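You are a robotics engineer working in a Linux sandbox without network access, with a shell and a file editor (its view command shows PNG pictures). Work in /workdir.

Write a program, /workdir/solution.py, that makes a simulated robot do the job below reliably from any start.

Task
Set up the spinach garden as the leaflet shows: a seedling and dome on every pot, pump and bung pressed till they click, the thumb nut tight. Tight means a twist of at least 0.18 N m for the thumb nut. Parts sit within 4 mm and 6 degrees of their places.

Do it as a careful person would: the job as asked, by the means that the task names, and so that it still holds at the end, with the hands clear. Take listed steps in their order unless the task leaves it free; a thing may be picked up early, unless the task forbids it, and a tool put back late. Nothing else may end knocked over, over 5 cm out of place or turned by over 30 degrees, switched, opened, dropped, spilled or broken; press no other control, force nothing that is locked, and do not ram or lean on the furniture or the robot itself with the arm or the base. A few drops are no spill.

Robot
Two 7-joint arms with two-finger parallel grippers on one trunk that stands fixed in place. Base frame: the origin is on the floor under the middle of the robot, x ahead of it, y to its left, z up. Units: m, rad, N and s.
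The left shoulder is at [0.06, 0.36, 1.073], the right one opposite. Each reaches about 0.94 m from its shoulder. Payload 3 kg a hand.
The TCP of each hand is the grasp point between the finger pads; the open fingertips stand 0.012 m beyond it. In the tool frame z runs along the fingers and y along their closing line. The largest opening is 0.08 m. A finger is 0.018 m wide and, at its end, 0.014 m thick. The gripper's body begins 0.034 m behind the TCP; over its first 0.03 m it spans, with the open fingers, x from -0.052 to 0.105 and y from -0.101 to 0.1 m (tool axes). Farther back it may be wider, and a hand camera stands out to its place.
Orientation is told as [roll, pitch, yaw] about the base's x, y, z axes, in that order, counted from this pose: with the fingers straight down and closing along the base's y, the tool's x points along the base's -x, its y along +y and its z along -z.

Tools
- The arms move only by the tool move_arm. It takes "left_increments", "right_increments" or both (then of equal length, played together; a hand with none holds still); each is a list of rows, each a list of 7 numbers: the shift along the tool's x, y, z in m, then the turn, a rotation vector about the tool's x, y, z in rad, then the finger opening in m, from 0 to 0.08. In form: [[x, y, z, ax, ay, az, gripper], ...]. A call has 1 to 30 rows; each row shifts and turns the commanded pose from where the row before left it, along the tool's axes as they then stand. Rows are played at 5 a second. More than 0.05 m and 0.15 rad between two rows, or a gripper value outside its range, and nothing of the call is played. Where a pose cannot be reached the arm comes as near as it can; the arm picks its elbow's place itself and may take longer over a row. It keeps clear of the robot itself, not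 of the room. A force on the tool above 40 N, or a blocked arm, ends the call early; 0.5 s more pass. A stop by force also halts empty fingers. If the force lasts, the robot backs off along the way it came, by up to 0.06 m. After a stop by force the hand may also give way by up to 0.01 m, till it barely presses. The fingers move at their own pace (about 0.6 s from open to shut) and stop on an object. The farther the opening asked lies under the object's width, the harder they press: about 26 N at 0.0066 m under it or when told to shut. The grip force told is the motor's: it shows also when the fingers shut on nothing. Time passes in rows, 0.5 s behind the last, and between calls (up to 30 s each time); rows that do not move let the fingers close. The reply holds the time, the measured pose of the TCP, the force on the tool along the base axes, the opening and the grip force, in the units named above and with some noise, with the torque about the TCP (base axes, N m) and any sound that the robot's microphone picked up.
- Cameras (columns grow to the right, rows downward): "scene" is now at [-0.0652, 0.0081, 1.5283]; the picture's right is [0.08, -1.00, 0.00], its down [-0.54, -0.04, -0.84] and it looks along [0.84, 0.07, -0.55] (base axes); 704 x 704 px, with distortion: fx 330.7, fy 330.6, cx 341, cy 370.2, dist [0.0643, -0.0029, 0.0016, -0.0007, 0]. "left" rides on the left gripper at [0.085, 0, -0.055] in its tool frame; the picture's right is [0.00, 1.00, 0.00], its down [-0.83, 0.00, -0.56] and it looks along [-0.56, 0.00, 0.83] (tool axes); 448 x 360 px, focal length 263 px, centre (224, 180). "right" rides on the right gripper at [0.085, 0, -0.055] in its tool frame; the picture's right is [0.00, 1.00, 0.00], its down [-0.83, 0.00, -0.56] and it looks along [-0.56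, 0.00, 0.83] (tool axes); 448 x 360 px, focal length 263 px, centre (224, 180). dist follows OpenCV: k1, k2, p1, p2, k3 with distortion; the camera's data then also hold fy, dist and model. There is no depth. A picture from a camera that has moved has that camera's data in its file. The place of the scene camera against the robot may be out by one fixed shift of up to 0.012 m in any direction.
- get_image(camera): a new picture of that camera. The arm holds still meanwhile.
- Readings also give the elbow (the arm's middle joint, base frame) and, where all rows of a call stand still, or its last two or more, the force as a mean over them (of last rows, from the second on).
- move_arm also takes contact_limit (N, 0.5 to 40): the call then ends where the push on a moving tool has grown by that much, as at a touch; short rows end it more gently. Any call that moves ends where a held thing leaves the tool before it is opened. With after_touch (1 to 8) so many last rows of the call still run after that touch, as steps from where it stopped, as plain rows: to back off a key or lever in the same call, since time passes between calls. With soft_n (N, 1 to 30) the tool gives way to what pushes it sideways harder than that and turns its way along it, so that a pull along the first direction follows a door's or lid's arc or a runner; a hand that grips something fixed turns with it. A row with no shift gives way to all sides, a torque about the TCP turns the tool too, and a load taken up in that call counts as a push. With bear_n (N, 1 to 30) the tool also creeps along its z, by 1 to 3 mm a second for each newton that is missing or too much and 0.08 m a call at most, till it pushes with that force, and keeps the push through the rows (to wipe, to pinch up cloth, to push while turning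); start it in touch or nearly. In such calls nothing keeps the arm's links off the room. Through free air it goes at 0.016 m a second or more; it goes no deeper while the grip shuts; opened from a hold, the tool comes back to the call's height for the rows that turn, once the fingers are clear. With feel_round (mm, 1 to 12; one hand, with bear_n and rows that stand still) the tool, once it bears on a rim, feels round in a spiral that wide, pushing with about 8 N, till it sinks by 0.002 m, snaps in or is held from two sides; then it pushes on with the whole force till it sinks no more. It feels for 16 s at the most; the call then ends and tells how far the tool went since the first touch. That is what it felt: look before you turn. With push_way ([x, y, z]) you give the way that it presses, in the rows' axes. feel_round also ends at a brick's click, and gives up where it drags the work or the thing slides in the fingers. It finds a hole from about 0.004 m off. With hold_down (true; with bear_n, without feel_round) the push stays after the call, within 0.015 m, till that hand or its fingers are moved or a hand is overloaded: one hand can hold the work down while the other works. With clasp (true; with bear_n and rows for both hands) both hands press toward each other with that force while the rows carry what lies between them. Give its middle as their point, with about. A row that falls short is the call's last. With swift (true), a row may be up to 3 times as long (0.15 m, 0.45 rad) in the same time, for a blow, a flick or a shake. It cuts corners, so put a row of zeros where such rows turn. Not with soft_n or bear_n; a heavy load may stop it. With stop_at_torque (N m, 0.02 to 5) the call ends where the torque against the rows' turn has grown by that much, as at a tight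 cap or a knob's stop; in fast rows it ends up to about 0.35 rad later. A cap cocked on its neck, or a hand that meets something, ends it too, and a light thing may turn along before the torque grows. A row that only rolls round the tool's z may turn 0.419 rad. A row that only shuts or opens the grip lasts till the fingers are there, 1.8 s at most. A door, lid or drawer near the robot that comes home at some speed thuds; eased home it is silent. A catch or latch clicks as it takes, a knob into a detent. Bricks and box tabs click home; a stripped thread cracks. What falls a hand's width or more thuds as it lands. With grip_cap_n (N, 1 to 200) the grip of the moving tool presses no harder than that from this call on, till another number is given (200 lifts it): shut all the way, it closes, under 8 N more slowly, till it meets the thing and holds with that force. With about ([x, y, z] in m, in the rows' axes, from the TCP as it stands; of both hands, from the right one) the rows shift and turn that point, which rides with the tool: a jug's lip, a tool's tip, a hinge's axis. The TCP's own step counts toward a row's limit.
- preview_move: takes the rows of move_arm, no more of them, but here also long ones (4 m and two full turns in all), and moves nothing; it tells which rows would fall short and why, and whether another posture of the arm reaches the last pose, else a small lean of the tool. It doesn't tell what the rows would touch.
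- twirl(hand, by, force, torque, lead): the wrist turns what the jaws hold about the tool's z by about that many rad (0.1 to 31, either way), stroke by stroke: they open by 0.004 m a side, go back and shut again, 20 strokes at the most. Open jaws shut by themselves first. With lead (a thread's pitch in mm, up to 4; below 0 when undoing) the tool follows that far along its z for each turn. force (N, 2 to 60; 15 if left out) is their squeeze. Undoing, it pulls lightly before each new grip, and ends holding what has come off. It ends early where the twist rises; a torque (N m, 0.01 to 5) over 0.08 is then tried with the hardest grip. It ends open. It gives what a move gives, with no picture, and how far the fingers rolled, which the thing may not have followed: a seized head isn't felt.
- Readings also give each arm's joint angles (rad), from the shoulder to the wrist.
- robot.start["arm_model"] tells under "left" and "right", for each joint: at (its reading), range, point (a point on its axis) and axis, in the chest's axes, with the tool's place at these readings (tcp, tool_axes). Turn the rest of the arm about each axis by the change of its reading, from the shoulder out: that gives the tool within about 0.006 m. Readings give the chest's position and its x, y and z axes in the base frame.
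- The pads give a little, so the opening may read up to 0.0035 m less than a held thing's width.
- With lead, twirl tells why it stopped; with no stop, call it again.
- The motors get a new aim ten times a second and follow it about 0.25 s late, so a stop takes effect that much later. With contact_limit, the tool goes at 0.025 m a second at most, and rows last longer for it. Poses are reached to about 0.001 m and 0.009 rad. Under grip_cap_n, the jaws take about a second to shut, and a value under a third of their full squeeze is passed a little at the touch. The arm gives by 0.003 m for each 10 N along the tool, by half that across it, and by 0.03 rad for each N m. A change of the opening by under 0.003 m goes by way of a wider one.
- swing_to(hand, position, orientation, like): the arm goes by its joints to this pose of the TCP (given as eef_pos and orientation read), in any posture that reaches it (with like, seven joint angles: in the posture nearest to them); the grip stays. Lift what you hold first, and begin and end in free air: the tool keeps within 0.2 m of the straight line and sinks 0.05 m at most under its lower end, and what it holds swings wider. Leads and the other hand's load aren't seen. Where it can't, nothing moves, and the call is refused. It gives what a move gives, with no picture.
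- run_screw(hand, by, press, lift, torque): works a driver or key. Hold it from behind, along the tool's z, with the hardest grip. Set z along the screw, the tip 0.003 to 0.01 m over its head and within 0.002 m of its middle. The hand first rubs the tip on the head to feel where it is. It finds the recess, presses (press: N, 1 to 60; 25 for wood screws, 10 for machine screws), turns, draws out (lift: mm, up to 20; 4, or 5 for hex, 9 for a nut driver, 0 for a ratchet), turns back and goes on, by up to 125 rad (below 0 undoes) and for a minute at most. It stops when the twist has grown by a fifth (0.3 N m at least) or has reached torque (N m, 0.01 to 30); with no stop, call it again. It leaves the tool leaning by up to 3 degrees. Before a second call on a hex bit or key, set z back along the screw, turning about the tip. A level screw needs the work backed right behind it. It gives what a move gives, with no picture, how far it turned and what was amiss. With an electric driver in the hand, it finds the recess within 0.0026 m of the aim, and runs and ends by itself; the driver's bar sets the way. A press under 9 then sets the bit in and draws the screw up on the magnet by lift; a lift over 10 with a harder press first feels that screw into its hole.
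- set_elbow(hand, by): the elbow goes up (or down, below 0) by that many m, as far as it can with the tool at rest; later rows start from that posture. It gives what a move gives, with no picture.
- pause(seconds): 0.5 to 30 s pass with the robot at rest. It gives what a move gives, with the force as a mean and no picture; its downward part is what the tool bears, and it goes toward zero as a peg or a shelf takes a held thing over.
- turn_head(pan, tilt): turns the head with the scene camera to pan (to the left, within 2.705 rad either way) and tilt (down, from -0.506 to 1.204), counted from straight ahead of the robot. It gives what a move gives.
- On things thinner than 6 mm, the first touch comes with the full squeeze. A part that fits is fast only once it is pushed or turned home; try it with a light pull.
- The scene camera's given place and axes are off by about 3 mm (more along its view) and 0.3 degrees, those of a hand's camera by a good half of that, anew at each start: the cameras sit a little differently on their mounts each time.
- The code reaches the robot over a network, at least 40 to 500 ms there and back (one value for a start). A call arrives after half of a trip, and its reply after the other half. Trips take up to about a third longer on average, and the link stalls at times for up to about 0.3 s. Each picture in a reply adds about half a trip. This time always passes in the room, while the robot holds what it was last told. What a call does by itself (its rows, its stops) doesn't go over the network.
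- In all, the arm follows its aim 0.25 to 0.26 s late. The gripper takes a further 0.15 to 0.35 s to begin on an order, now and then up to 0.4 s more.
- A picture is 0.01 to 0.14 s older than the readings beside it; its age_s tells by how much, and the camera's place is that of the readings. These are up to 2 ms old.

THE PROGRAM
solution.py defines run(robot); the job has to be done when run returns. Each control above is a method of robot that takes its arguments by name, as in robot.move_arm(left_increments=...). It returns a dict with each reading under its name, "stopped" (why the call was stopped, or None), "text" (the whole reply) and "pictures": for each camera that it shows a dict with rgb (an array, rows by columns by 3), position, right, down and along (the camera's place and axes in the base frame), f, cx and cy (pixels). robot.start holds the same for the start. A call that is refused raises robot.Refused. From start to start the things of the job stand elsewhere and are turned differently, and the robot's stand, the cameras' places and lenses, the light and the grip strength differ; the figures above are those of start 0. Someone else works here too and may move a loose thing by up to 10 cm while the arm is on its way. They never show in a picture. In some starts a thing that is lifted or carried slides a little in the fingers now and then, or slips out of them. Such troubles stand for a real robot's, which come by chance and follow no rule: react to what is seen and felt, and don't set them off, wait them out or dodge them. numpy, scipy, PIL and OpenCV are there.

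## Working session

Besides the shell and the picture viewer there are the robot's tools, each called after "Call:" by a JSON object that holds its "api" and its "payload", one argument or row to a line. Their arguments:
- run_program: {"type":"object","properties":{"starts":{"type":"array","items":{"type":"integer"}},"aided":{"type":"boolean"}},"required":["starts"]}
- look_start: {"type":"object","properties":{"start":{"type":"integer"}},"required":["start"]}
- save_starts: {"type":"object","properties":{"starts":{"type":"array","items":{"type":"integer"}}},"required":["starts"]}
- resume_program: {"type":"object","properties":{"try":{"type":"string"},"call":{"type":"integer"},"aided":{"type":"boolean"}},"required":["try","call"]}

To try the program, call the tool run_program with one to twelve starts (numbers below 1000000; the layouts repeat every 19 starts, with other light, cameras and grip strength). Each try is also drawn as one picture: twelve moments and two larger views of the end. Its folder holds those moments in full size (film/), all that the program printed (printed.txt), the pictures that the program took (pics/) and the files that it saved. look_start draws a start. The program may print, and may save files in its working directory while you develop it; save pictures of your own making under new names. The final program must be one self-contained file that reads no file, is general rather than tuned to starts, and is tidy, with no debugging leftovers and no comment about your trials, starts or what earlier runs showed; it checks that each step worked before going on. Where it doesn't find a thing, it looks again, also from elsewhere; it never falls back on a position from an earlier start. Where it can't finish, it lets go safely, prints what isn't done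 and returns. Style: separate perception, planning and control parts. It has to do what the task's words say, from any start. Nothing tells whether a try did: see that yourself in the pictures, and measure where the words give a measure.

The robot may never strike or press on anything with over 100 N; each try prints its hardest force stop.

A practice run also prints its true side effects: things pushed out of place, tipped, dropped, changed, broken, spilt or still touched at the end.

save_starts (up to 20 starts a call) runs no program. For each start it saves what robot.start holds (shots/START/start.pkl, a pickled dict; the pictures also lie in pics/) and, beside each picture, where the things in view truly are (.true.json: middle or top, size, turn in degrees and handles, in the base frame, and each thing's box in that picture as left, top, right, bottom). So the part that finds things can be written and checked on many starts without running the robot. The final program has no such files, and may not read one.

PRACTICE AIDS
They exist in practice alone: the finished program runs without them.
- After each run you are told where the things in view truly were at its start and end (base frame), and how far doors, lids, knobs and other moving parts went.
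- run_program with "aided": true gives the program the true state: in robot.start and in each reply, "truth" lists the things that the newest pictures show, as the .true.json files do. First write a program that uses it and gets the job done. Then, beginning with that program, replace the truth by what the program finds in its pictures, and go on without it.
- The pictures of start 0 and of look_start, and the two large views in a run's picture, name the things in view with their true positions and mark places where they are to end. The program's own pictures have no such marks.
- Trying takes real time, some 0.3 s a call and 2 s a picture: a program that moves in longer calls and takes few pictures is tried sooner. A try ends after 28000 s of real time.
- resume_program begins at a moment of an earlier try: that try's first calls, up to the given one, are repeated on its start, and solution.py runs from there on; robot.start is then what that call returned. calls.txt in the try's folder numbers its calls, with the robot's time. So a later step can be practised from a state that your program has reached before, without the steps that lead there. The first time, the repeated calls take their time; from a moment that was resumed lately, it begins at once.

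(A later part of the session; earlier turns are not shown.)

```bash
cd /workdir; wc -l src/*.py; cat src/a_geometry.py src/b_shapes.py
```

```text
  117 src/a_geometry.py
  208 src/b_shapes.py
  364 src/c_perception.py
  490 src/d_planning.py
  118 src/e_arm.py
  565 src/f_job.py
 1862 total
"""Sets up the spinach garden in the order of its leaflet.

The file has five parts: geometry, the shapes of the kit, perception (fitting
those shapes to the hand cameras' pictures), planning (grips, reach and ways)
and control (arm motions, and the job that strings them together).
Units are m, rad and N; sizes of shapes are written in mm.
"""
import contextlib
import copy
import functools
import itertools
import re

import cv2
import numpy as np
from scipy import ndimage
from scipy.spatial.transform import Rotation

MM = 0.001
QUARTER = np.pi / 2


class Trouble(Exception):
    """A step did not work out."""


# =============================================================================
# Geometry
# =============================================================================

def rotation(x=0.0, y=0.0, z=0.0):
    """Matrix of a rotation vector."""
    return Rotation.from_rotvec([x, y, z]).as_matrix()


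def rotation_vector(matrix):
    return Rotation.from_matrix(matrix).as_rotvec()


def unit(vectors):
    return vectors / np.linalg.norm(vectors, axis=-1, keepdims=True)


def wrap(angle, period=2 * np.pi):
    return (angle + period / 2) % period - period / 2


class Pose:
    """A place p and axes R; `@` chains poses or maps points."""

    def __init__(self, p=(0, 0, 0), R=None):
        self.p = np.array(p, float)
        self.R = np.eye(3) if R is None else R

    def __matmul__(self, other):
        if isinstance(other, Pose):
            return Pose(self.R @ other.p + self.p, self.R @ other.R)
        return np.asarray(other, float) @ self.R.T + self.p

    def inverse(self):
        return Pose(-self.R.T @ self.p, self.R.T)

    def moved(self, x=0.0, y=0.0, z=0.0):
        return Pose(self.p + [x, y, z], self.R)

    def at_height(self, z):
        return Pose([self.p[0], self.p[1], z], self.R)

    def nudged(self, step, frame):
        """Shifted by step[:3] and turned by step[3:] in the frame's axes, about its origin."""
        turn = rotation(*(frame.R @ step[3:]))
        return Pose(frame.p + turn @ (self.p - frame.p) + frame.R @ step[:3], turn @ self.R)

    @property
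    def yaw(self):
        return float(np.arctan2(self.R[1, 0] - self.R[0, 1], self.R[0, 0] + self.R[1, 1]))

    @property
    def tilt(self):
        return float(np.arccos(np.clip(self.R[2, 2], -1, 1)))


def upright(x=0.0, y=0.0, z=0.0, yaw=0.0):
    return Pose([x, y, z], rotation(z=yaw))


def turn_between(a, b):
    return float(np.linalg.norm(rotation_vector(a.R.T @ b.R)))


def apart(a, b):
    """Level distance between two poses."""
    return float(np.hypot(*(a.p - b.p)[:2]))


FINGERS_DOWN = np.diag([-1.0, 1.0, -1.0])


def tool_pose(p, yaw=0.0, lean=0.0):
    """Tool at p with the fingers down, then leaning ahead and turned about the vertical."""
    return Pose(p, rotation(z=yaw) @ rotation(y=-lean) @ FINGERS_DOWN)


def tool_angles(tool):
    """Heading, pitch and roll of a tool; the heading is counted so that the wrists never pass its jump."""
    yaw, pitch, roll = Rotation.from_matrix(tool.R @ FINGERS_DOWN).as_euler("ZYX")
    return np.array([wrap(yaw - 0.9) + 0.9, pitch, roll])


def heading(tool):
    return float(tool_angles(tool)[0])


def turning(start, goal, share):
    """The tool's axes a share of the way through a turn."""
    angles = (1 - share) * tool_angles(start) + share * tool_angles(goal)
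    return Rotation.from_euler("ZYX", angles).as_matrix() @ FINGERS_DOWN
# =============================================================================
# Shapes of the kit
# Each has its origin in the middle of its underside, x to its back, z up.
# =============================================================================

def line_samples(a, b, spacing=2 * MM, most=30):
    """Points along a straight edge, and its direction at each."""
    a, b = np.asarray(a, float), np.asarray(b, float)
    length = np.linalg.norm(b - a)
    count = int(np.clip(length / spacing, 3, most))
    share = (np.arange(count) + 0.8) / (count + 0.6)
    return a + share[:, None] * (b - a), np.tile((b - a) / length, (count, 1))


class Block:
    """A box, or a box-shaped hole. `edges` names the crisp ones: top, bottom, sides."""

    def __init__(self, x, y, depth, width, low, high, edges="", hole=False):
        self.middle = np.array([x, y, (low + high) / 2]) * MM
        self.half = np.array([depth, width, high - low]) * MM / 2
        self.heights = np.array([low, high]) * MM
        self.edges, self.hole = edges, hole

    def contains(self, points, margin):
        return (np.abs(points - self.middle) < self.half - margin).all(-1)

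    def samples(self, edges, eye):
        corners = [(1, 1), (1, -1), (-1, -1), (-1, 1), (1, 1)]
        ends = []
        for a, b in zip(corners, corners[1:]):
            ends += [((*a, 1), (*b, 1))] * ("t" in edges)
            ends += [((*a, -1), (*b, -1))] * ("b" in edges)
            ends += [((*a, -1), (*a, 1))] * ("s" in edges)
        return [line_samples(self.middle + self.half * a, self.middle + self.half * b) for a, b in ends]


class Round:
    """An upright cylinder or cone, or such a hole."""

    def __init__(self, x, y, r_low, r_high, low, high, edges="", hole=False):
        self.axis = np.array([x, y]) * MM
        self.radii = np.array([r_low, r_high]) * MM
        self.heights = np.array([low, high]) * MM
        self.edges, self.hole = edges, hole

    def radius(self, z):
        (r0, r1), (z0, z1) = self.radii, self.heights
        return r0 + (z - z0) * (r1 - r0) / (z1 - z0)

    def contains(self, points, margin):
        z = points[..., 2]
        off = np.hypot(points[..., 0] - self.axis[0], points[..., 1] - self.axis[1])
        return (z > self.heights[0] + margin) & (z < self.heights[1] - margin) & (off < self.radius(z) - margin)

    def samples(self, edges, eye):
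        found = []
        for name, r, z in zip("bt", self.radii, self.heights):
            if name in edges:
                a = np.linspace(0, 2 * np.pi, int(np.clip(np.pi * r / MM, 16, 48)), endpoint=False)
                points = np.c_[self.axis + r * np.c_[np.cos(a), np.sin(a)], np.full(len(a), z)]
                found.append((points, np.c_[-np.sin(a), np.cos(a), 0 * a]))
        if "s" in edges:
            dx, dy = eye[:2] - self.axis
            spread = np.arccos(np.clip(self.radius(eye[2]) / max(np.hypot(dx, dy), MM), -1, 1))
            for a in np.arctan2(dy, dx) + np.array([spread, -spread]):
                out = np.array([np.cos(a), np.sin(a)])
                found.append(line_samples(*[(*(self.axis + r * out), z) for r, z in zip(self.radii, self.heights)]))
        return found


class Shape:
    """Solids and holes, laid on each other in order; the edges of `inner` pieces show through its walls."""

    SIGHT_STEPS = np.r_[np.arange(0.8, 12, 0.8), np.arange(12, 130, 2.5)] * MM

    def __init__(self, name, pieces, colour=None, spots=(), is_round=False, inner=()):
        self.name, self.pieces, self.is_round, self.inner = name, pieces, is_round, inner
        self.colour, self.spots = colour, np.array(spots, float).reshape(-1, 3) * MM
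        self.hull = np.vstack([points for piece in pieces if not piece.hole
                               for points, _ in piece.samples("tbs", np.array([1.0, 0, 0]))])
        self.middle = (self.hull.min(0) + self.hull.max(0)) / 2
        self.radius = float(np.linalg.norm(self.hull - self.middle, axis=1).max())

    def fills(self, points, margin):
        solid = np.zeros(points.shape[:-1], bool)
        for piece in self.pieces:
            if piece.hole:
                solid &= ~piece.contains(points, -abs(margin))
            else:
                solid |= piece.contains(points, margin)
        return solid

    @functools.cache
    def skin(self, spacing):
        """Points all over the surface."""
        axes = [np.linspace(low, high, int((high - low) / spacing) + 2) for low, high in zip(self.hull.min(0), self.hull.max(0))]
        axes[2] = np.union1d(axes[2], [piece.heights for piece in self.pieces])
        grid = np.stack(np.meshgrid(*axes, indexing="ij"), -1)
        solid = self.fills(grid, -1e-6)
        return grid[solid & ~ndimage.binary_erosion(solid)]

    def hides(self, points, eye):
        """Which points this shape covers from the eye (all in the shape's frame)."""
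        sight = unit(eye - points)
        return self.fills(points[:, None] + sight[:, None] * self.SIGHT_STEPS[:, None], 0.2 * MM).any(1)

    def outline(self, eye):
        """Edge points seen from the eye, and the edges' directions there."""
        found = [edge for piece in self.pieces for edge in piece.samples(piece.edges, eye)]
        points, directions = (np.vstack(column) for column in zip(*found))
        seen = ~self.hides(points, eye)
        found = [(points[seen], directions[seen])] + [edge for piece in self.inner for edge in piece.samples(piece.edges, eye)]
        return [np.vstack(column) for column in zip(*found)]


def ring(radius, z, count=8):
    return [(radius * np.cos(a), radius * np.sin(a), z) for a in np.linspace(0, 2 * np.pi, count, endpoint=False)]


POT_HOLES = [(20, y) for y in (84, 28, -28, -84)]
STICK_HOLE, BUNG_HOLE, DECK_HANDLE = (-38, 75), (-38, -75), (-38, 0)
CRADLE, SOCKET, LAMP_HOLE = (-36, 0), (87, 0), (68, 0)
RIM_HEIGHT, LEDGE_HEIGHT, DECK_TOP = 76, 66, 74

TANK_PIECES = [
    Block(0, 0, 144, 242, 0, RIM_HEIGHT, "ts"), Block(0, 0, 136.2, 234.2, LEDGE_HEIGHT, RIM_HEIGHT, "t", hole=True),
    Block(0, 0, 127, 225, 8, LEDGE_HEIGHT, hole=True),
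    Block(*SOCKET, 30.2, 30.2, 0, RIM_HEIGHT, "t"), Block(*SOCKET, 18.7, 18.7, 20, RIM_HEIGHT, "t", hole=True)]
TANK = Shape("tank", TANK_PIECES + [
    Block(*CRADLE, 37.4, 47.3, 8, 16, "t"), Block(*CRADLE, 31.7, 41.7, 8, 16, hole=True)],
    "pale", [(x, y, RIM_HEIGHT) for x in (-70, 70) for y in (-90, -30, 30, 90)])


def deck_pieces(z, edges):
    holes = [(*hole, 17) for hole in POT_HOLES] + [(*STICK_HOLE, 5.5), (*BUNG_HOLE, 12.6)]
    return ([Block(0, 0, 134, 232.2, z, z + 8, edges)]
            + [Round(x, y, r, r, z, z + 8, "t", hole=True) for x, y, r in holes]
            + [Block(*DECK_HANDLE, 11.4, 43, z + 8, z + 27.7)])


DECK_SPOTS = [(x, y) for x in (-58, -12, 55) for y in (-104, -52, 0, 52, 104)]
DECK = Shape("deck", deck_pieces(0, "t"), "green", [(*spot, 8) for spot in DECK_SPOTS])
GARDEN = Shape("tank with its deck", TANK_PIECES + deck_pieces(LEDGE_HEIGHT, ""), "green",
               [(*spot, DECK_TOP) for spot in DECK_SPOTS])
LAMP = Shape("lamp", [
    Block(0, 0, 65.2, 200.3, 2, 16, "t"), Block(58.2, 0, 51.2, 32.1, 0, 18, "ts"),
    Block(*LAMP_HOLE, 12.6, 12.6, 0, 18, "t", hole=True)],
    "pale", [(x, y, 16) for x in (-15, 15) for y in (-70, -25, 25, 70)])
PUMP = Shape("pump", [Block(0, 0, 29.2, 39.2, 0, 29.8, "tbs"), Round(0, 0, 4.9, 4.9, 29.8, 43.5, "ts")],
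             "black", [(x, y, 29.6) for x in (-10, 10) for y in (-14, 14)])
BUNG = Shape("bung", [Round(0, 0, 12, 12, 0, 7.8, "b"), Round(0, 0, 16.7, 16.7, 7.8, 19.1, "tbs")],
             "blue", ring(9, 19), is_round=True)
STICK = Shape("level stick", [Round(0, 0, 4.7, 4.7, 0, 50.5, "bs"), Round(0, 0, 9.2, 9.2, 50.5, 63, "tbs")],
              "red", ring(4, 60), is_round=True)
POT = Shape("pot", [Round(0, 0, 14.4, 15.9, 0, 32.2, "bs"), Round(0, 0, 23.4, 23.4, 32.2, 35.1, "tb"),
                    Round(0, 0, 17.2, 17.2, 35.1, 45, "ts"), Round(0, 0, 13.3, 13.3, 3, 45, "t", hole=True)],
            "black", ring(15, 45), is_round=True)
SEEDLING = Shape("seedling", [Round(0, 0, 8.7, 10.9, 0.7, 5, "b"), Round(0, 0, 10.9, 12, 5, 51, "ts")],
                 "brown", ring(0, 42, 1) + ring(5, 40, 4), is_round=True)
LEAVES = Shape("leaves", [Round(0, 0, 15, 15, 56, 66)])
DOME = Shape("dome", [Round(0, 0, 22.2, 21.8, 0, 44, "bs"), Round(0, 0, 21.8, 16.1, 44, 50, "ts")],
             "pale", ring(9, 50), is_round=True, inner=[Round(0, 0, 19.1, 19.1, 0, 44, "b")])
POST = Shape("post", [Block(0, 0, 17.5, 17.5, 0, 175.4, "tbs"), Block(0, 0, 11.7, 11.7, 175.4, 191.7, "ts"),
                      Round(0, 0, 3, 3, 191.7, 204.5, "s")])
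NUT = Shape("thumb nut", [Round(0, 0, 7, 7, 0, 3.5), Round(0, 0, 14.4, 14.4, 3.5, 16, "tbs"),
                          Round(0, 0, 2.8, 2.8, 0, 16, "t", hole=True)], "black", ring(8, 16), is_round=True)

# The kit's tray: where it holds its parts, from the middle of the row of pots.
TRAY_COLUMNS = (102, 34, -34, -102)
TRAY_PLACES = {
    POT: [(0, y) for y in TRAY_COLUMNS], SEEDLING: [(67, y) for y in TRAY_COLUMNS],
    DOME: [(135.2, y) for y in TRAY_COLUMNS], PUMP: [(203.2, -102)], NUT: [(203.2, -34)],
    BUNG: [(203.2, 34)], STICK: [(203.2, 102)], POST: [(270.4, 0)]}
TRAY = Shape("tray", [piece for y in TRAY_COLUMNS for piece in (
    Round(0, y, 23.4, 23.4, 32.2, 35.1, "t"), Round(0, y, 17.2, 17.2, 35.1, 45),
    Round(67, y, 15.4, 15.4, 0, 16, "ts"), Round(67, y, 11.2, 12, 16, 51, "s"),
    Round(135.2, y, 22.1, 22.1, 0, 44, "bs"))] + [
    Block(203.2, -102, 29.2, 39.2, 0, 29.6, "t"), Round(203.2, -34, 14.4, 14.4, 3.5, 16, "t"),
    Round(203.2, 34, 16.7, 16.7, 7.8, 19.1, "t"), Round(203.2, 102, 9.2, 9.2, 50.5, 63, "tbs"),
    Block(270.4, 0, 26.7, 26.7, 0, 34.3, "ts")], "black", [(0, y, 40) for y in TRAY_COLUMNS])

BARE_TRAY = Shape("bare tray", [
    Block(135.5, 0, 339, 274, -8, 0), *[Round(67, y, 15.4, 15.4, 0, 16) for y in TRAY_COLUMNS],
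    Round(203.2, 102, 10, 10, 0, 25), Block(270.4, 0, 26.7, 26.7, 0, 34.3)])
TANK_BULK = Shape("room that the tank takes", [Block(0, 0, 144, 242, -10, 250), Block(*SOCKET, 30.2, 30.2, -10, 250)])
MAT = Shape("mat", [Block(84, 0, 339, 280, -16, -8), *[Block(0, y, 110, 8, -8, 0) for y in (-42, 42)]])

# Heights over the table at which the kit is laid out.
TRAY_LEVEL, DECK_LEVEL, LAMP_LEVEL = 8 * MM, 16 * MM, 8 * MM


@functools.cache
def hand_shape(opening, spare=0):
    """The gripper with its camera in the tool frame; all but the fingers wider by `spare` mm each side."""
    half = opening / MM / 2
    fingers = [Block(0, side * (half + out), depth, width, low, high) for side in (-1, 1)
               for out, depth, width, low, high in ((7, 18, 14, -7, 12), (14, 20, 20, -20, -7), (22, 20, 22, -34, -20))]
    body = [Block(x, 0, depth + 2 * spare, width + 2 * spare, low, high) for x, depth, width, low, high in (
        (0, 44, 204, -150, -34), (-41, 24, 38, -84, -44), (88, 36, 32, -82, -44), (50, 60, 16, -95, -62))]
    return Shape("hand", fingers + body + [Round(0, 0, 46, 46, -150, -100), Round(0, 0, 55, 55, -250, -150)])


def hand_points(opening, spare=0):
    return hand_shape(round(opening, 3), spare).skin(4 * MM)


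# A joint of the wrist, about its middle.
KNUCKLE = 0.06 * np.vstack([ring(np.sin(a), -np.cos(a), 24) for a in np.linspace(0.15, 2.4, 10)])
```

```bash
cd /workdir; cat src/c_perception.py
```

```text
# =============================================================================
# Perception
# =============================================================================

# The hand camera in the tool frame: its axes are the picture's right, down and along.
CAMERA = Pose([0.085, 0, -0.0558], np.array([[0, -0.8269, -0.5624], [1, 0, 0], [0, -0.5624, 0.8269]]))
# Dark outline of one finger pad in the tool frame, with the fingers wide open.
PAD_OUTLINE = MM * np.array([
    (9, 38.66, 9.05), (9, 49.62, 9.03), (9, 49.21, -5.46), (-9, 48.27, -5.77), (-9, 40.39, -5.58), (-9, 40.22, 0.97)])
WIDE_OPEN = 0.08

# How loosely a fit may move a pose: shifts along, and turns about, x, y and z.
ON_LEVEL = np.array([0.02, 0.02, 1e-6, 1e-6, 1e-6, 0.1])
ANY_WAY = np.array([0.01, 0.01, 0.01, 0.1, 0.1, 0.1])
IN_PADS = np.array([0.004, 0.001, 0.004, 0.02, 0.1, 0.05])
FINGERS_PLAY = np.array([0.0002, 0.0005, 0.0002, 0.005, 0.002, 0.005])
SLIDING = np.array([0.0007, 0.0005, 0.002, 0.005, 0.03, 0.005])
ON_TENON = np.array([0.005, 0.005, 0.0003, 0.03, 0.03, 0.05])
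SURE = 0.55     # share of an outline that has to match for a thing to count as seen

COLOURS = {
    "black": lambda r, g, b, level: max(r, g, b) < 0.62 * level,
    "pale": lambda r, g, b, level: r + g + b > 1.7 * level and b > 0.45 * max(r, g),
    "green": lambda r, g, b, level: g > 0.95 * r and g > 1.6 * b,
    "blue": lambda r, g, b, level: b > 1.25 * r,
    "red": lambda r, g, b, level: r > 1.9 * g,
    "brown": lambda r, g, b, level: r > 1.08 * g and g < 0.8 * level,
}


def covered(points, eye, covers):
    """Which points lie behind one of the covers, each a shape and its pose."""
    hidden = np.zeros(len(points), bool)
    sight = unit(points - eye)
    for shape, pose in covers:
        near = ~hidden & (np.linalg.norm(np.cross(sight, pose @ shape.middle - eye), axis=1) < shape.radius)
        if near.any():
            back = pose.inverse()
            hidden[near] = shape.hides(back @ points[near], back @ eye)
    return hidden


class View:
    """One picture of a hand camera, with the camera's place in the base frame."""

    BINS = 8

    def __init__(self, picture, opening, mount):
        left, _, right = np.linalg.svd(np.array([picture[axis] for axis in ("right", "down", "along")]).T)
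        told = Pose(picture["position"], left @ right)
        self.tool = told @ CAMERA.inverse()
        self.camera = told @ mount
        self.focal = float(picture["f"])
        self.centre = np.array([picture["cx"], picture["cy"]]) - 0.5
        self.rgb = np.asarray(picture["rgb"])
        self.image = cv2.GaussianBlur(self.rgb.astype(np.float32), (0, 0), 0.7)
        self.size = np.array(self.image.shape[1::-1])
        self.level = float(np.median(self.image[..., 1]))
        self.clear = self.mask_fingers(opening)
        self.responses = None

    def project(self, points):
        local = (points - self.camera.p) @ self.camera.R
        return local[..., :2] / np.maximum(local[..., 2:], 0.005) * self.focal + self.centre

    def mask_fingers(self, opening):
        clear = np.zeros(self.image.shape[:2], np.uint8)
        clear[3:-3, 3:-3] = 1
        pad = [(y, z) for y in (-2, 15.5) for z in (-7, 10.5)]
        shank = [(6, -5), (15.5, -5), (18, -35), (32, -35)]
        for side in (-1, 1):
            for section in (pad, shank):
                corners = [(x * MM, side * (opening / 2 + y * MM), z * MM) for x in (-10, 10) for y, z in section]
                pixels = np.round(self.project(self.tool @ corners)).astype(np.int32)
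                cv2.fillConvexPoly(clear, cv2.convexHull(pixels), 0)
        return clear

    def shows(self, pixels):
        column, row = np.moveaxis(np.clip(np.round(pixels), 0, self.size - 1).astype(int), -1, 0)
        return self.clear[row, column] > 0

    def edge_pixels(self, points, directions):
        """Pixels of edge points, and the edges' normals in the picture."""
        pixels = self.project(points)
        along = self.project(points + 0.1 * MM * directions) - pixels
        along /= np.linalg.norm(along, axis=1, keepdims=True) + 1e-12
        return pixels, np.c_[-along[:, 1], along[:, 0]]

    def nearest_edges(self, pixels, normals, reach):
        """For each pixel: how far along its normal an edge lies, and how plain it is (0 to 1)."""
        steps = np.arange(-reach - 1, reach + 1.01, 0.5)
        along = np.c_[-normals[:, 1], normals[:, 0]]
        profile = 0
        for side in (-1, 0, 1):
            grid = (pixels[:, None] + normals[:, None] * steps[:, None] + side * along[:, None]).astype(np.float32)
            profile = profile + cv2.remap(self.image, grid[..., 0], grid[..., 1], cv2.INTER_LINEAR,
                                          borderMode=cv2.BORDER_REPLICATE) / 3
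        slope = np.linalg.norm(profile[:, 2:] - profile[:, :-2], axis=2)
        steps, inner = steps[1:-1], slope[:, 1:-1]
        peaks = (inner >= slope[:, 2:]) & (inner >= slope[:, :-2])
        merit = np.where(peaks, np.sqrt(inner) * np.exp(-(steps[1:-1] / reach) ** 2), 0)
        rows, best = np.arange(len(pixels)), merit.argmax(1) + 1
        before, peak, after = (slope[rows, best + shift] for shift in (-1, 0, 1))
        offsets = steps[best] + np.clip(0.25 * (before - after) / np.minimum(before - 2 * peak + after, -1e-6), -1, 1)
        contrast = peak / (profile[rows, best + 1].mean(1) + 25)
        return offsets, np.where(merit.max(1) > 0, np.clip((contrast - 0.02) / 0.05, 0, 1), 0)

    @classmethod
    def bins_of(cls, normals):
        return np.round(np.arctan2(normals[:, 1], normals[:, 0]) * cls.BINS / np.pi).astype(int) % cls.BINS

    def edge_responses(self):
        """For each of some normal directions: how plain an edge runs near each pixel."""
        if self.responses is None:
            gx, gy = (cv2.Sobel(self.image, cv2.CV_32F, *order, scale=1 / 8) for order in ((1, 0), (0, 1)))
            scale = self.image.mean(2) + 25
            angles = np.arange(self.BINS) * np.pi / self.BINS
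            slopes = [np.linalg.norm(np.cos(a) * gx + np.sin(a) * gy, axis=2) / scale for a in angles]
            self.responses = []
            for index, slope in enumerate(slopes):
                plain = np.clip((slope - 2 * slopes[index - self.BINS // 2] - 0.01) / 0.06, 0, 1)
                spread = cv2.GaussianBlur(cv2.dilate(plain, np.ones((3, 3))), (0, 0), 1.2)
                self.responses.append(np.where(self.clear, spread, 0.25))
            self.responses = np.array(self.responses, np.float32)
        return self.responses

    def uncovered(self, points, covers):
        """Which points lie in the picture, behind neither the fingers nor one of the covering shapes."""
        seen = self.shows(self.project(points))
        seen[seen] = ~covered(points[seen], self.camera.p, covers)
        return seen

    def has_colour(self, shape, pose, covers=()):
        """Whether the shape's colour shows where the pose puts it."""
        if shape.colour is None:
            return True
        spots = pose @ shape.spots
        pixels = np.round(self.project(spots[self.uncovered(spots, covers)])).astype(int)
        if len(pixels) == 0:
            return False
        return bool(COLOURS[shape.colour](*np.median(self.image[pixels[:, 1], pixels[:, 0]], axis=0), self.level))


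class Sighting:
    """A fitted pose, the share of its outline that the picture bears out, and the share that is in view.

    Its merit is low as well where only the edges of one direction match, as on any straight thing.
    """

    def __init__(self, pose, match=0.0, in_view=0.0, crosswise=1.0):
        self.pose, self.match, self.in_view = pose, match, in_view
        self.merit = match * min(1.0, 0.4 + in_view) * min(1.0, 0.5 + crosswise)


def robust_step(slopes, offsets, weights, leeway, drift, reach):
    """Least-squares step that brings model edges onto picture edges, held back by the leeway."""
    step = np.zeros(len(leeway))
    for _ in range(5):
        trust = weights / (1 + ((offsets - slopes @ step) / (0.3 * reach)) ** 2)
        normal = slopes.T @ (slopes * trust[:, None]) + np.diag(leeway ** -2.0)
        step = np.linalg.solve(normal, slopes.T @ (trust * offsets) - drift / leeway ** 2)
    return step


def visible_outline(view, shape, pose, covers=()):
    """Edge points and directions of a shape in the base frame, and the share of them in view."""
    points, directions = shape.outline(pose.inverse() @ view.camera.p)
    points, directions = pose @ points, directions @ pose.R.T
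    seen = view.uncovered(points, covers)
    return points[seen], directions[seen], float(seen.mean()) if len(seen) else 0.0


def edge_equations(view, shape, pose, covers, axes, reach):
    """For each edge point in view: how it moves with the pose, how far its edge is, how plain; and the share in view."""
    points, directions, in_view = visible_outline(view, shape, pose, covers)
    if len(points) < 12:
        return np.zeros((0, 6)), np.zeros(0), np.zeros(0), in_view
    pixels, normals = view.edge_pixels(points, directions)
    motions = [np.tile(axis, (len(points), 1)) for axis in axes.R.T] + [np.cross(axis, points - axes.p) for axis in axes.R.T]
    slopes = np.array([((view.project(points + 1e-6 * m) - pixels) * normals).sum(1) / 1e-6 for m in motions]).T
    if shape.is_round:
        spin = axes.R.T @ pose.R[:, 2]
        slopes[:, 3:] -= np.outer(slopes[:, 3:] @ spin, spin)
    return slopes, *view.nearest_edges(pixels, normals, reach), in_view


def fit(view, shape, pose, leeway=ON_LEVEL, frame=None, covers=(), reaches=(5, 3, 2, 1.5), also=()):
    """Refines a pose on the edges in a view, and `also` in others; `covers` are shapes that may stand in front."""
    frame = frame or Pose(pose.p)
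    start, drift = pose, np.zeros(6)
    for reach in reaches:
        *columns, in_view = zip(*[edge_equations(one, shape, pose, covers, frame @ Pose(drift[:3]), reach) for one in (view, *also)])
        slopes, offsets, weights = (np.concatenate(column) for column in columns)
        if len(offsets) == 0:
            return Sighting(pose)
        step = robust_step(slopes, offsets, weights, leeway, drift, reach)
        drift = drift + step
        pose = start.nudged(drift, frame)
    found = np.minimum(2 * weights, 1) * (np.abs(offsets - slopes @ step) < 0.9)
    lengthwise = np.abs(slopes[:, :3] @ frame.R.T @ pose.R[:, 2]) < 0.15 * np.linalg.norm(slopes[:, :3], axis=1)
    return Sighting(pose, float(found.mean()), max(in_view), float(found[~lengthwise].sum() / max(1, (~lengthwise).sum())))


def fit_fallen(views, shape, pose, covers):
    """A pose refined on several views: in the attitude given, or in another if that fits much better."""
    level = fit(views[0], shape, pose, covers=covers, also=views[1:])
    free = fit(views[0], shape, pose, ANY_WAY, covers=covers, reaches=(8, 5, 3, 2, 2, 1.5), also=views[1:])
    return free if free.match > level.match + 0.12 else level


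def outline_scores(view, shape, pose, shifts, covers=()):
    """How well the picture's edges agree with the shape at each of some shifts of its pose."""
    points, directions = shape.outline(pose.inverse() @ view.camera.p)
    points, directions = pose @ points, directions @ pose.R.T
    seen = ~covered(points, view.camera.p, covers)
    points, directions = points[seen], directions[seen]
    if len(points) == 0:
        return np.zeros(len(shifts))
    stride = max(1, len(points) // 120)
    points, directions = points[::stride], directions[::stride]
    bins = View.bins_of(view.edge_pixels(points, directions)[1])
    local, steps = (np.float32(v @ view.camera.R).T for v in (points - view.camera.p, shifts))
    scale = np.float32(view.focal) / np.maximum(local[2] + steps[2][:, None], np.float32(0.005))
    column, row = (np.clip((local[k] + steps[k][:, None]) * scale + np.float32(view.centre[k] + 0.5),
                           0, int(view.size[k]) - 1).astype(np.int32) for k in (0, 1))
    return view.edge_responses()[bins, row, column].mean(1)


def search(view, shape, guess, radius, turn=0.0, covers=(), ground=None, keep=4):
    """Sightings of a shape within a radius and a turn of a guess, the best first.

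    They have the guess's tilt, and its height unless a ground is given for them to rest on.
    """
    pitch = 2.5 * np.linalg.norm(guess @ shape.middle - view.camera.p) / view.focal
    extent = np.abs((shape.hull @ guess.R.T)[:, :2]).max()
    count = int(turn * extent / pitch / 1.5)
    tiles = int(np.ceil(radius / max(0.045 if ground else 0.03, extent)))
    half = radius / tiles
    offsets = np.linspace(-half, half, 2 * int(np.ceil(half / pitch)) + 1)
    middles = (2 * np.arange(tiles) + 1 - tiles) * half
    level_shifts = np.array([(x, y, 0) for x in offsets for y in offsets])
    hits = []
    for x, y in itertools.product(middles, middles):
        for yaw in np.linspace(-turn, turn, 2 * count + 1) if count else [0.0]:
            pose = Pose(guess.p + (x, y, 0), rotation(z=yaw) @ guess.R)
            shifts = ground.rest(shape, pose, level_shifts) if ground else level_shifts
            scores = outline_scores(view, shape, pose, shifts, () if ground else covers)
            hits += [(scores[i], pose.moved(*shifts[i])) for i in np.argsort(-scores)[:12]]
    marks = shape.hull[:: len(shape.hull) // 8]
    tried, found = [], []
    for _, pose in sorted(hits, key=lambda hit: -hit[0]):
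        pixels = view.project(pose @ marks)
        if all(np.linalg.norm(pixels - other, axis=1).max() > 6 for other in tried) and view.has_colour(shape, pose, covers):
            tried.append(pixels)
            found.append(fit(view, shape, pose, covers=covers))
            if len(found) == keep:
                break
    return sorted(found, key=lambda sighting: -sighting.merit)


def is_vacant(shape, pose, things):
    """Whether no other part of its kind is known to be where a part is seen."""
    return all(np.linalg.norm(pose @ shape.middle - other @ shape.middle) > 20 * MM for kind, other in things if kind is shape)


def lying_tilt(shape):
    return QUARTER - {POT: 0.27, STICK: 0.09}.get(shape, 0)


def attitudes(shape, rare):
    """The ways in which a dropped part may come to rest, each with how far it may be turned: upright or on its
    side, or else the rare ones: propped up on something, or upside down."""
    if shape in (DECK, LAMP):
        slants = [(x, 0) for x in (-0.33, -0.15, 0.15, 0.33)] + [(0, y) for y in (-0.45, -0.2, 0.2, 0.45)]
        return [(rotation(x, y), 0.4) for x, y in slants] if rare else [(rotation(), 0.9)]
    if rare:
        tilts = (0.2, 0.45, 0.9, 1.15, 1.35, 1.8) if shape is POST else (0.45, 1.0, 2.0)
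        return [(rotation(y=np.pi), 0)] * (shape in (POT, DOME, BUNG, NUT)) + [(rotation(y=tilt), np.pi) for tilt in tilts]
    sides = [rotation(y=lying_tilt(shape))] + [rotation(x=QUARTER)] * (shape is PUMP)
    return [(rotation(), 0 if shape.is_round else QUARTER)] + [(side, np.pi) for side in sides]


def locate(view, shape, guess, covers=(), plain=0.8):
    """Sighting of a thing that is where it was thought to be, or very near."""
    found = [fit(view, shape, guess, covers=covers)]
    if found[0].match < plain:
        found += search(view, shape, guess, 0.007, 0.0 if shape.is_round else 0.04, covers)
    return max(found, key=lambda sighting: sighting.merit)


class Imprint:
    """The edges of a part as the hand camera saw them when it was grasped; they move only if the part slides."""

    def __init__(self, view, shape, grip, covers=()):
        pose = fit(view, shape, view.tool @ grip, IN_PADS, view.tool, covers).pose
        points, directions, _ = visible_outline(view, shape, pose, covers)
        pixels, normals = view.edge_pixels(points, directions)
        offsets, weights = view.nearest_edges(pixels, normals, 2)
        telling = (weights > 0.7) & (np.abs(normals[:, 1]) > 0.5)
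        self.pixels, self.normals = (pixels + offsets[:, None] * normals)[telling], normals[telling]

    def holds(self, view):
        """Whether those edges are still there, give or take the fingers' sideways play."""
        if len(self.pixels) < 4:
            return False
        shares = []
        for play in (0, -1, 1):
            offsets, weights = view.nearest_edges(self.pixels + (play, 0), self.normals, 2)
            shares.append(np.mean((np.abs(offsets) < 1) & (weights > 0.2)))
        print("    rest", round(max(shares), 2), len(self.pixels))  # DEV
        return max(shares) > 0.66


def slid_grip(view, shape, grip, least):
    """The pose in the tool frame of a part that has slid down or swung in the fingers; None if it shows no such change."""
    held = view.tool @ grip
    shifts = np.array([(0, 0, -z) for z in np.arange(-3, 35 if shape is POST else 14, 0.6) * MM])
    hits = []
    for swing in np.arange(-0.3, 0.301, 0.01 if shape.radius > 0.06 else 0.03):
        pose = held.nudged(np.array([0, 0, 0, 0, swing, 0]), view.tool)
        scores = outline_scores(view, shape, pose, shifts)
        hits.append((scores.max(), pose.moved(*shifts[scores.argmax()])))
    found = [fit(view, shape, pose, SLIDING, view.tool, reaches=(3, 2, 1.5)) for _, pose in sorted(hits, key=lambda hit: -hit[0])[:6]]
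    best, unmoved = max(found, key=lambda sighting: sighting.merit), fit(view, shape, held, FINGERS_PLAY, view.tool, reaches=(2, 1.5))
    print("    slid", np.round((best.pose.p - held.p) * 1000, 1), round(turn_between(best.pose, held), 3), round(best.merit, 2), round(unmoved.merit, 2))  # DEV
    moved = np.linalg.norm(best.pose.p - held.p) > 2 * MM or turn_between(best.pose, held) > 0.05
    return view.tool.inverse() @ best.pose if moved and best.merit > max(least, unmoved.merit + 0.15) else None


def mount_from_fingers(picture, opening):
    """How a hand camera sits on its mount, from where its wide open finger pads show; None if unclear."""
    edges = [line_samples(*(np.array(ends) + [0, (opening - WIDE_OPEN) / 2, 0]) * [1, side, 1], spacing=0.6 * MM, most=14)
             for side in (-1, 1) for ends in zip(PAD_OUTLINE, PAD_OUTLINE[1:])]
    view = View(picture, opening, Pose())
    told = view.camera
    points = view.tool @ np.vstack([edge[0][2:-2] for edge in edges])
    directions = np.vstack([edge[1][2:-2] for edge in edges]) @ view.tool.R.T
    normals = view.edge_pixels(points, directions)[1]

    def pixels_at(drift):
        view.camera = told @ Pose(drift[:3], rotation(*drift[3:]))
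        return view.project(points)

    def darkness(drift):
        pixels = pixels_at(drift)
        inward = normals * np.sign((points - view.tool.p) @ view.tool.R[:, 1])[:, None]
        sides = [np.clip(pixels + 2 * way * inward, 0, view.size - 1).astype(int) for way in (-1, 1)]
        outer, inner = (view.image[side[:, 1], side[:, 0]].sum(1) + 30 for side in sides)
        return np.minimum(np.log(outer / inner), 0.6).mean()

    across, along = np.arange(-5, 5.1) * MM, np.arange(-7, 7.1) * MM
    drift = max((np.array([x, y, z, 0, 0, 0]) for x in across for y in across for z in along), key=darkness)
    leeway = np.array([0.003, 0.003, 0.003, 0.0005, 0.0005, 0.002])
    for reach in (3, 2, 1.5):
        pixels = pixels_at(drift)
        offsets, weights = view.nearest_edges(pixels, normals, reach)
        slopes = np.array([((pixels_at(drift + 1e-6 * e) - pixels) * normals).sum(1) / 1e-6 for e in np.eye(6)]).T
        step = robust_step(slopes, offsets, weights, leeway, drift, reach)
        drift = drift + step
    if np.mean((weights > 0.5) & (np.abs(offsets - slopes @ step) < 0.7)) < 0.7:
        return None
    return Pose(drift[:3], rotation(*drift[3:]))
```

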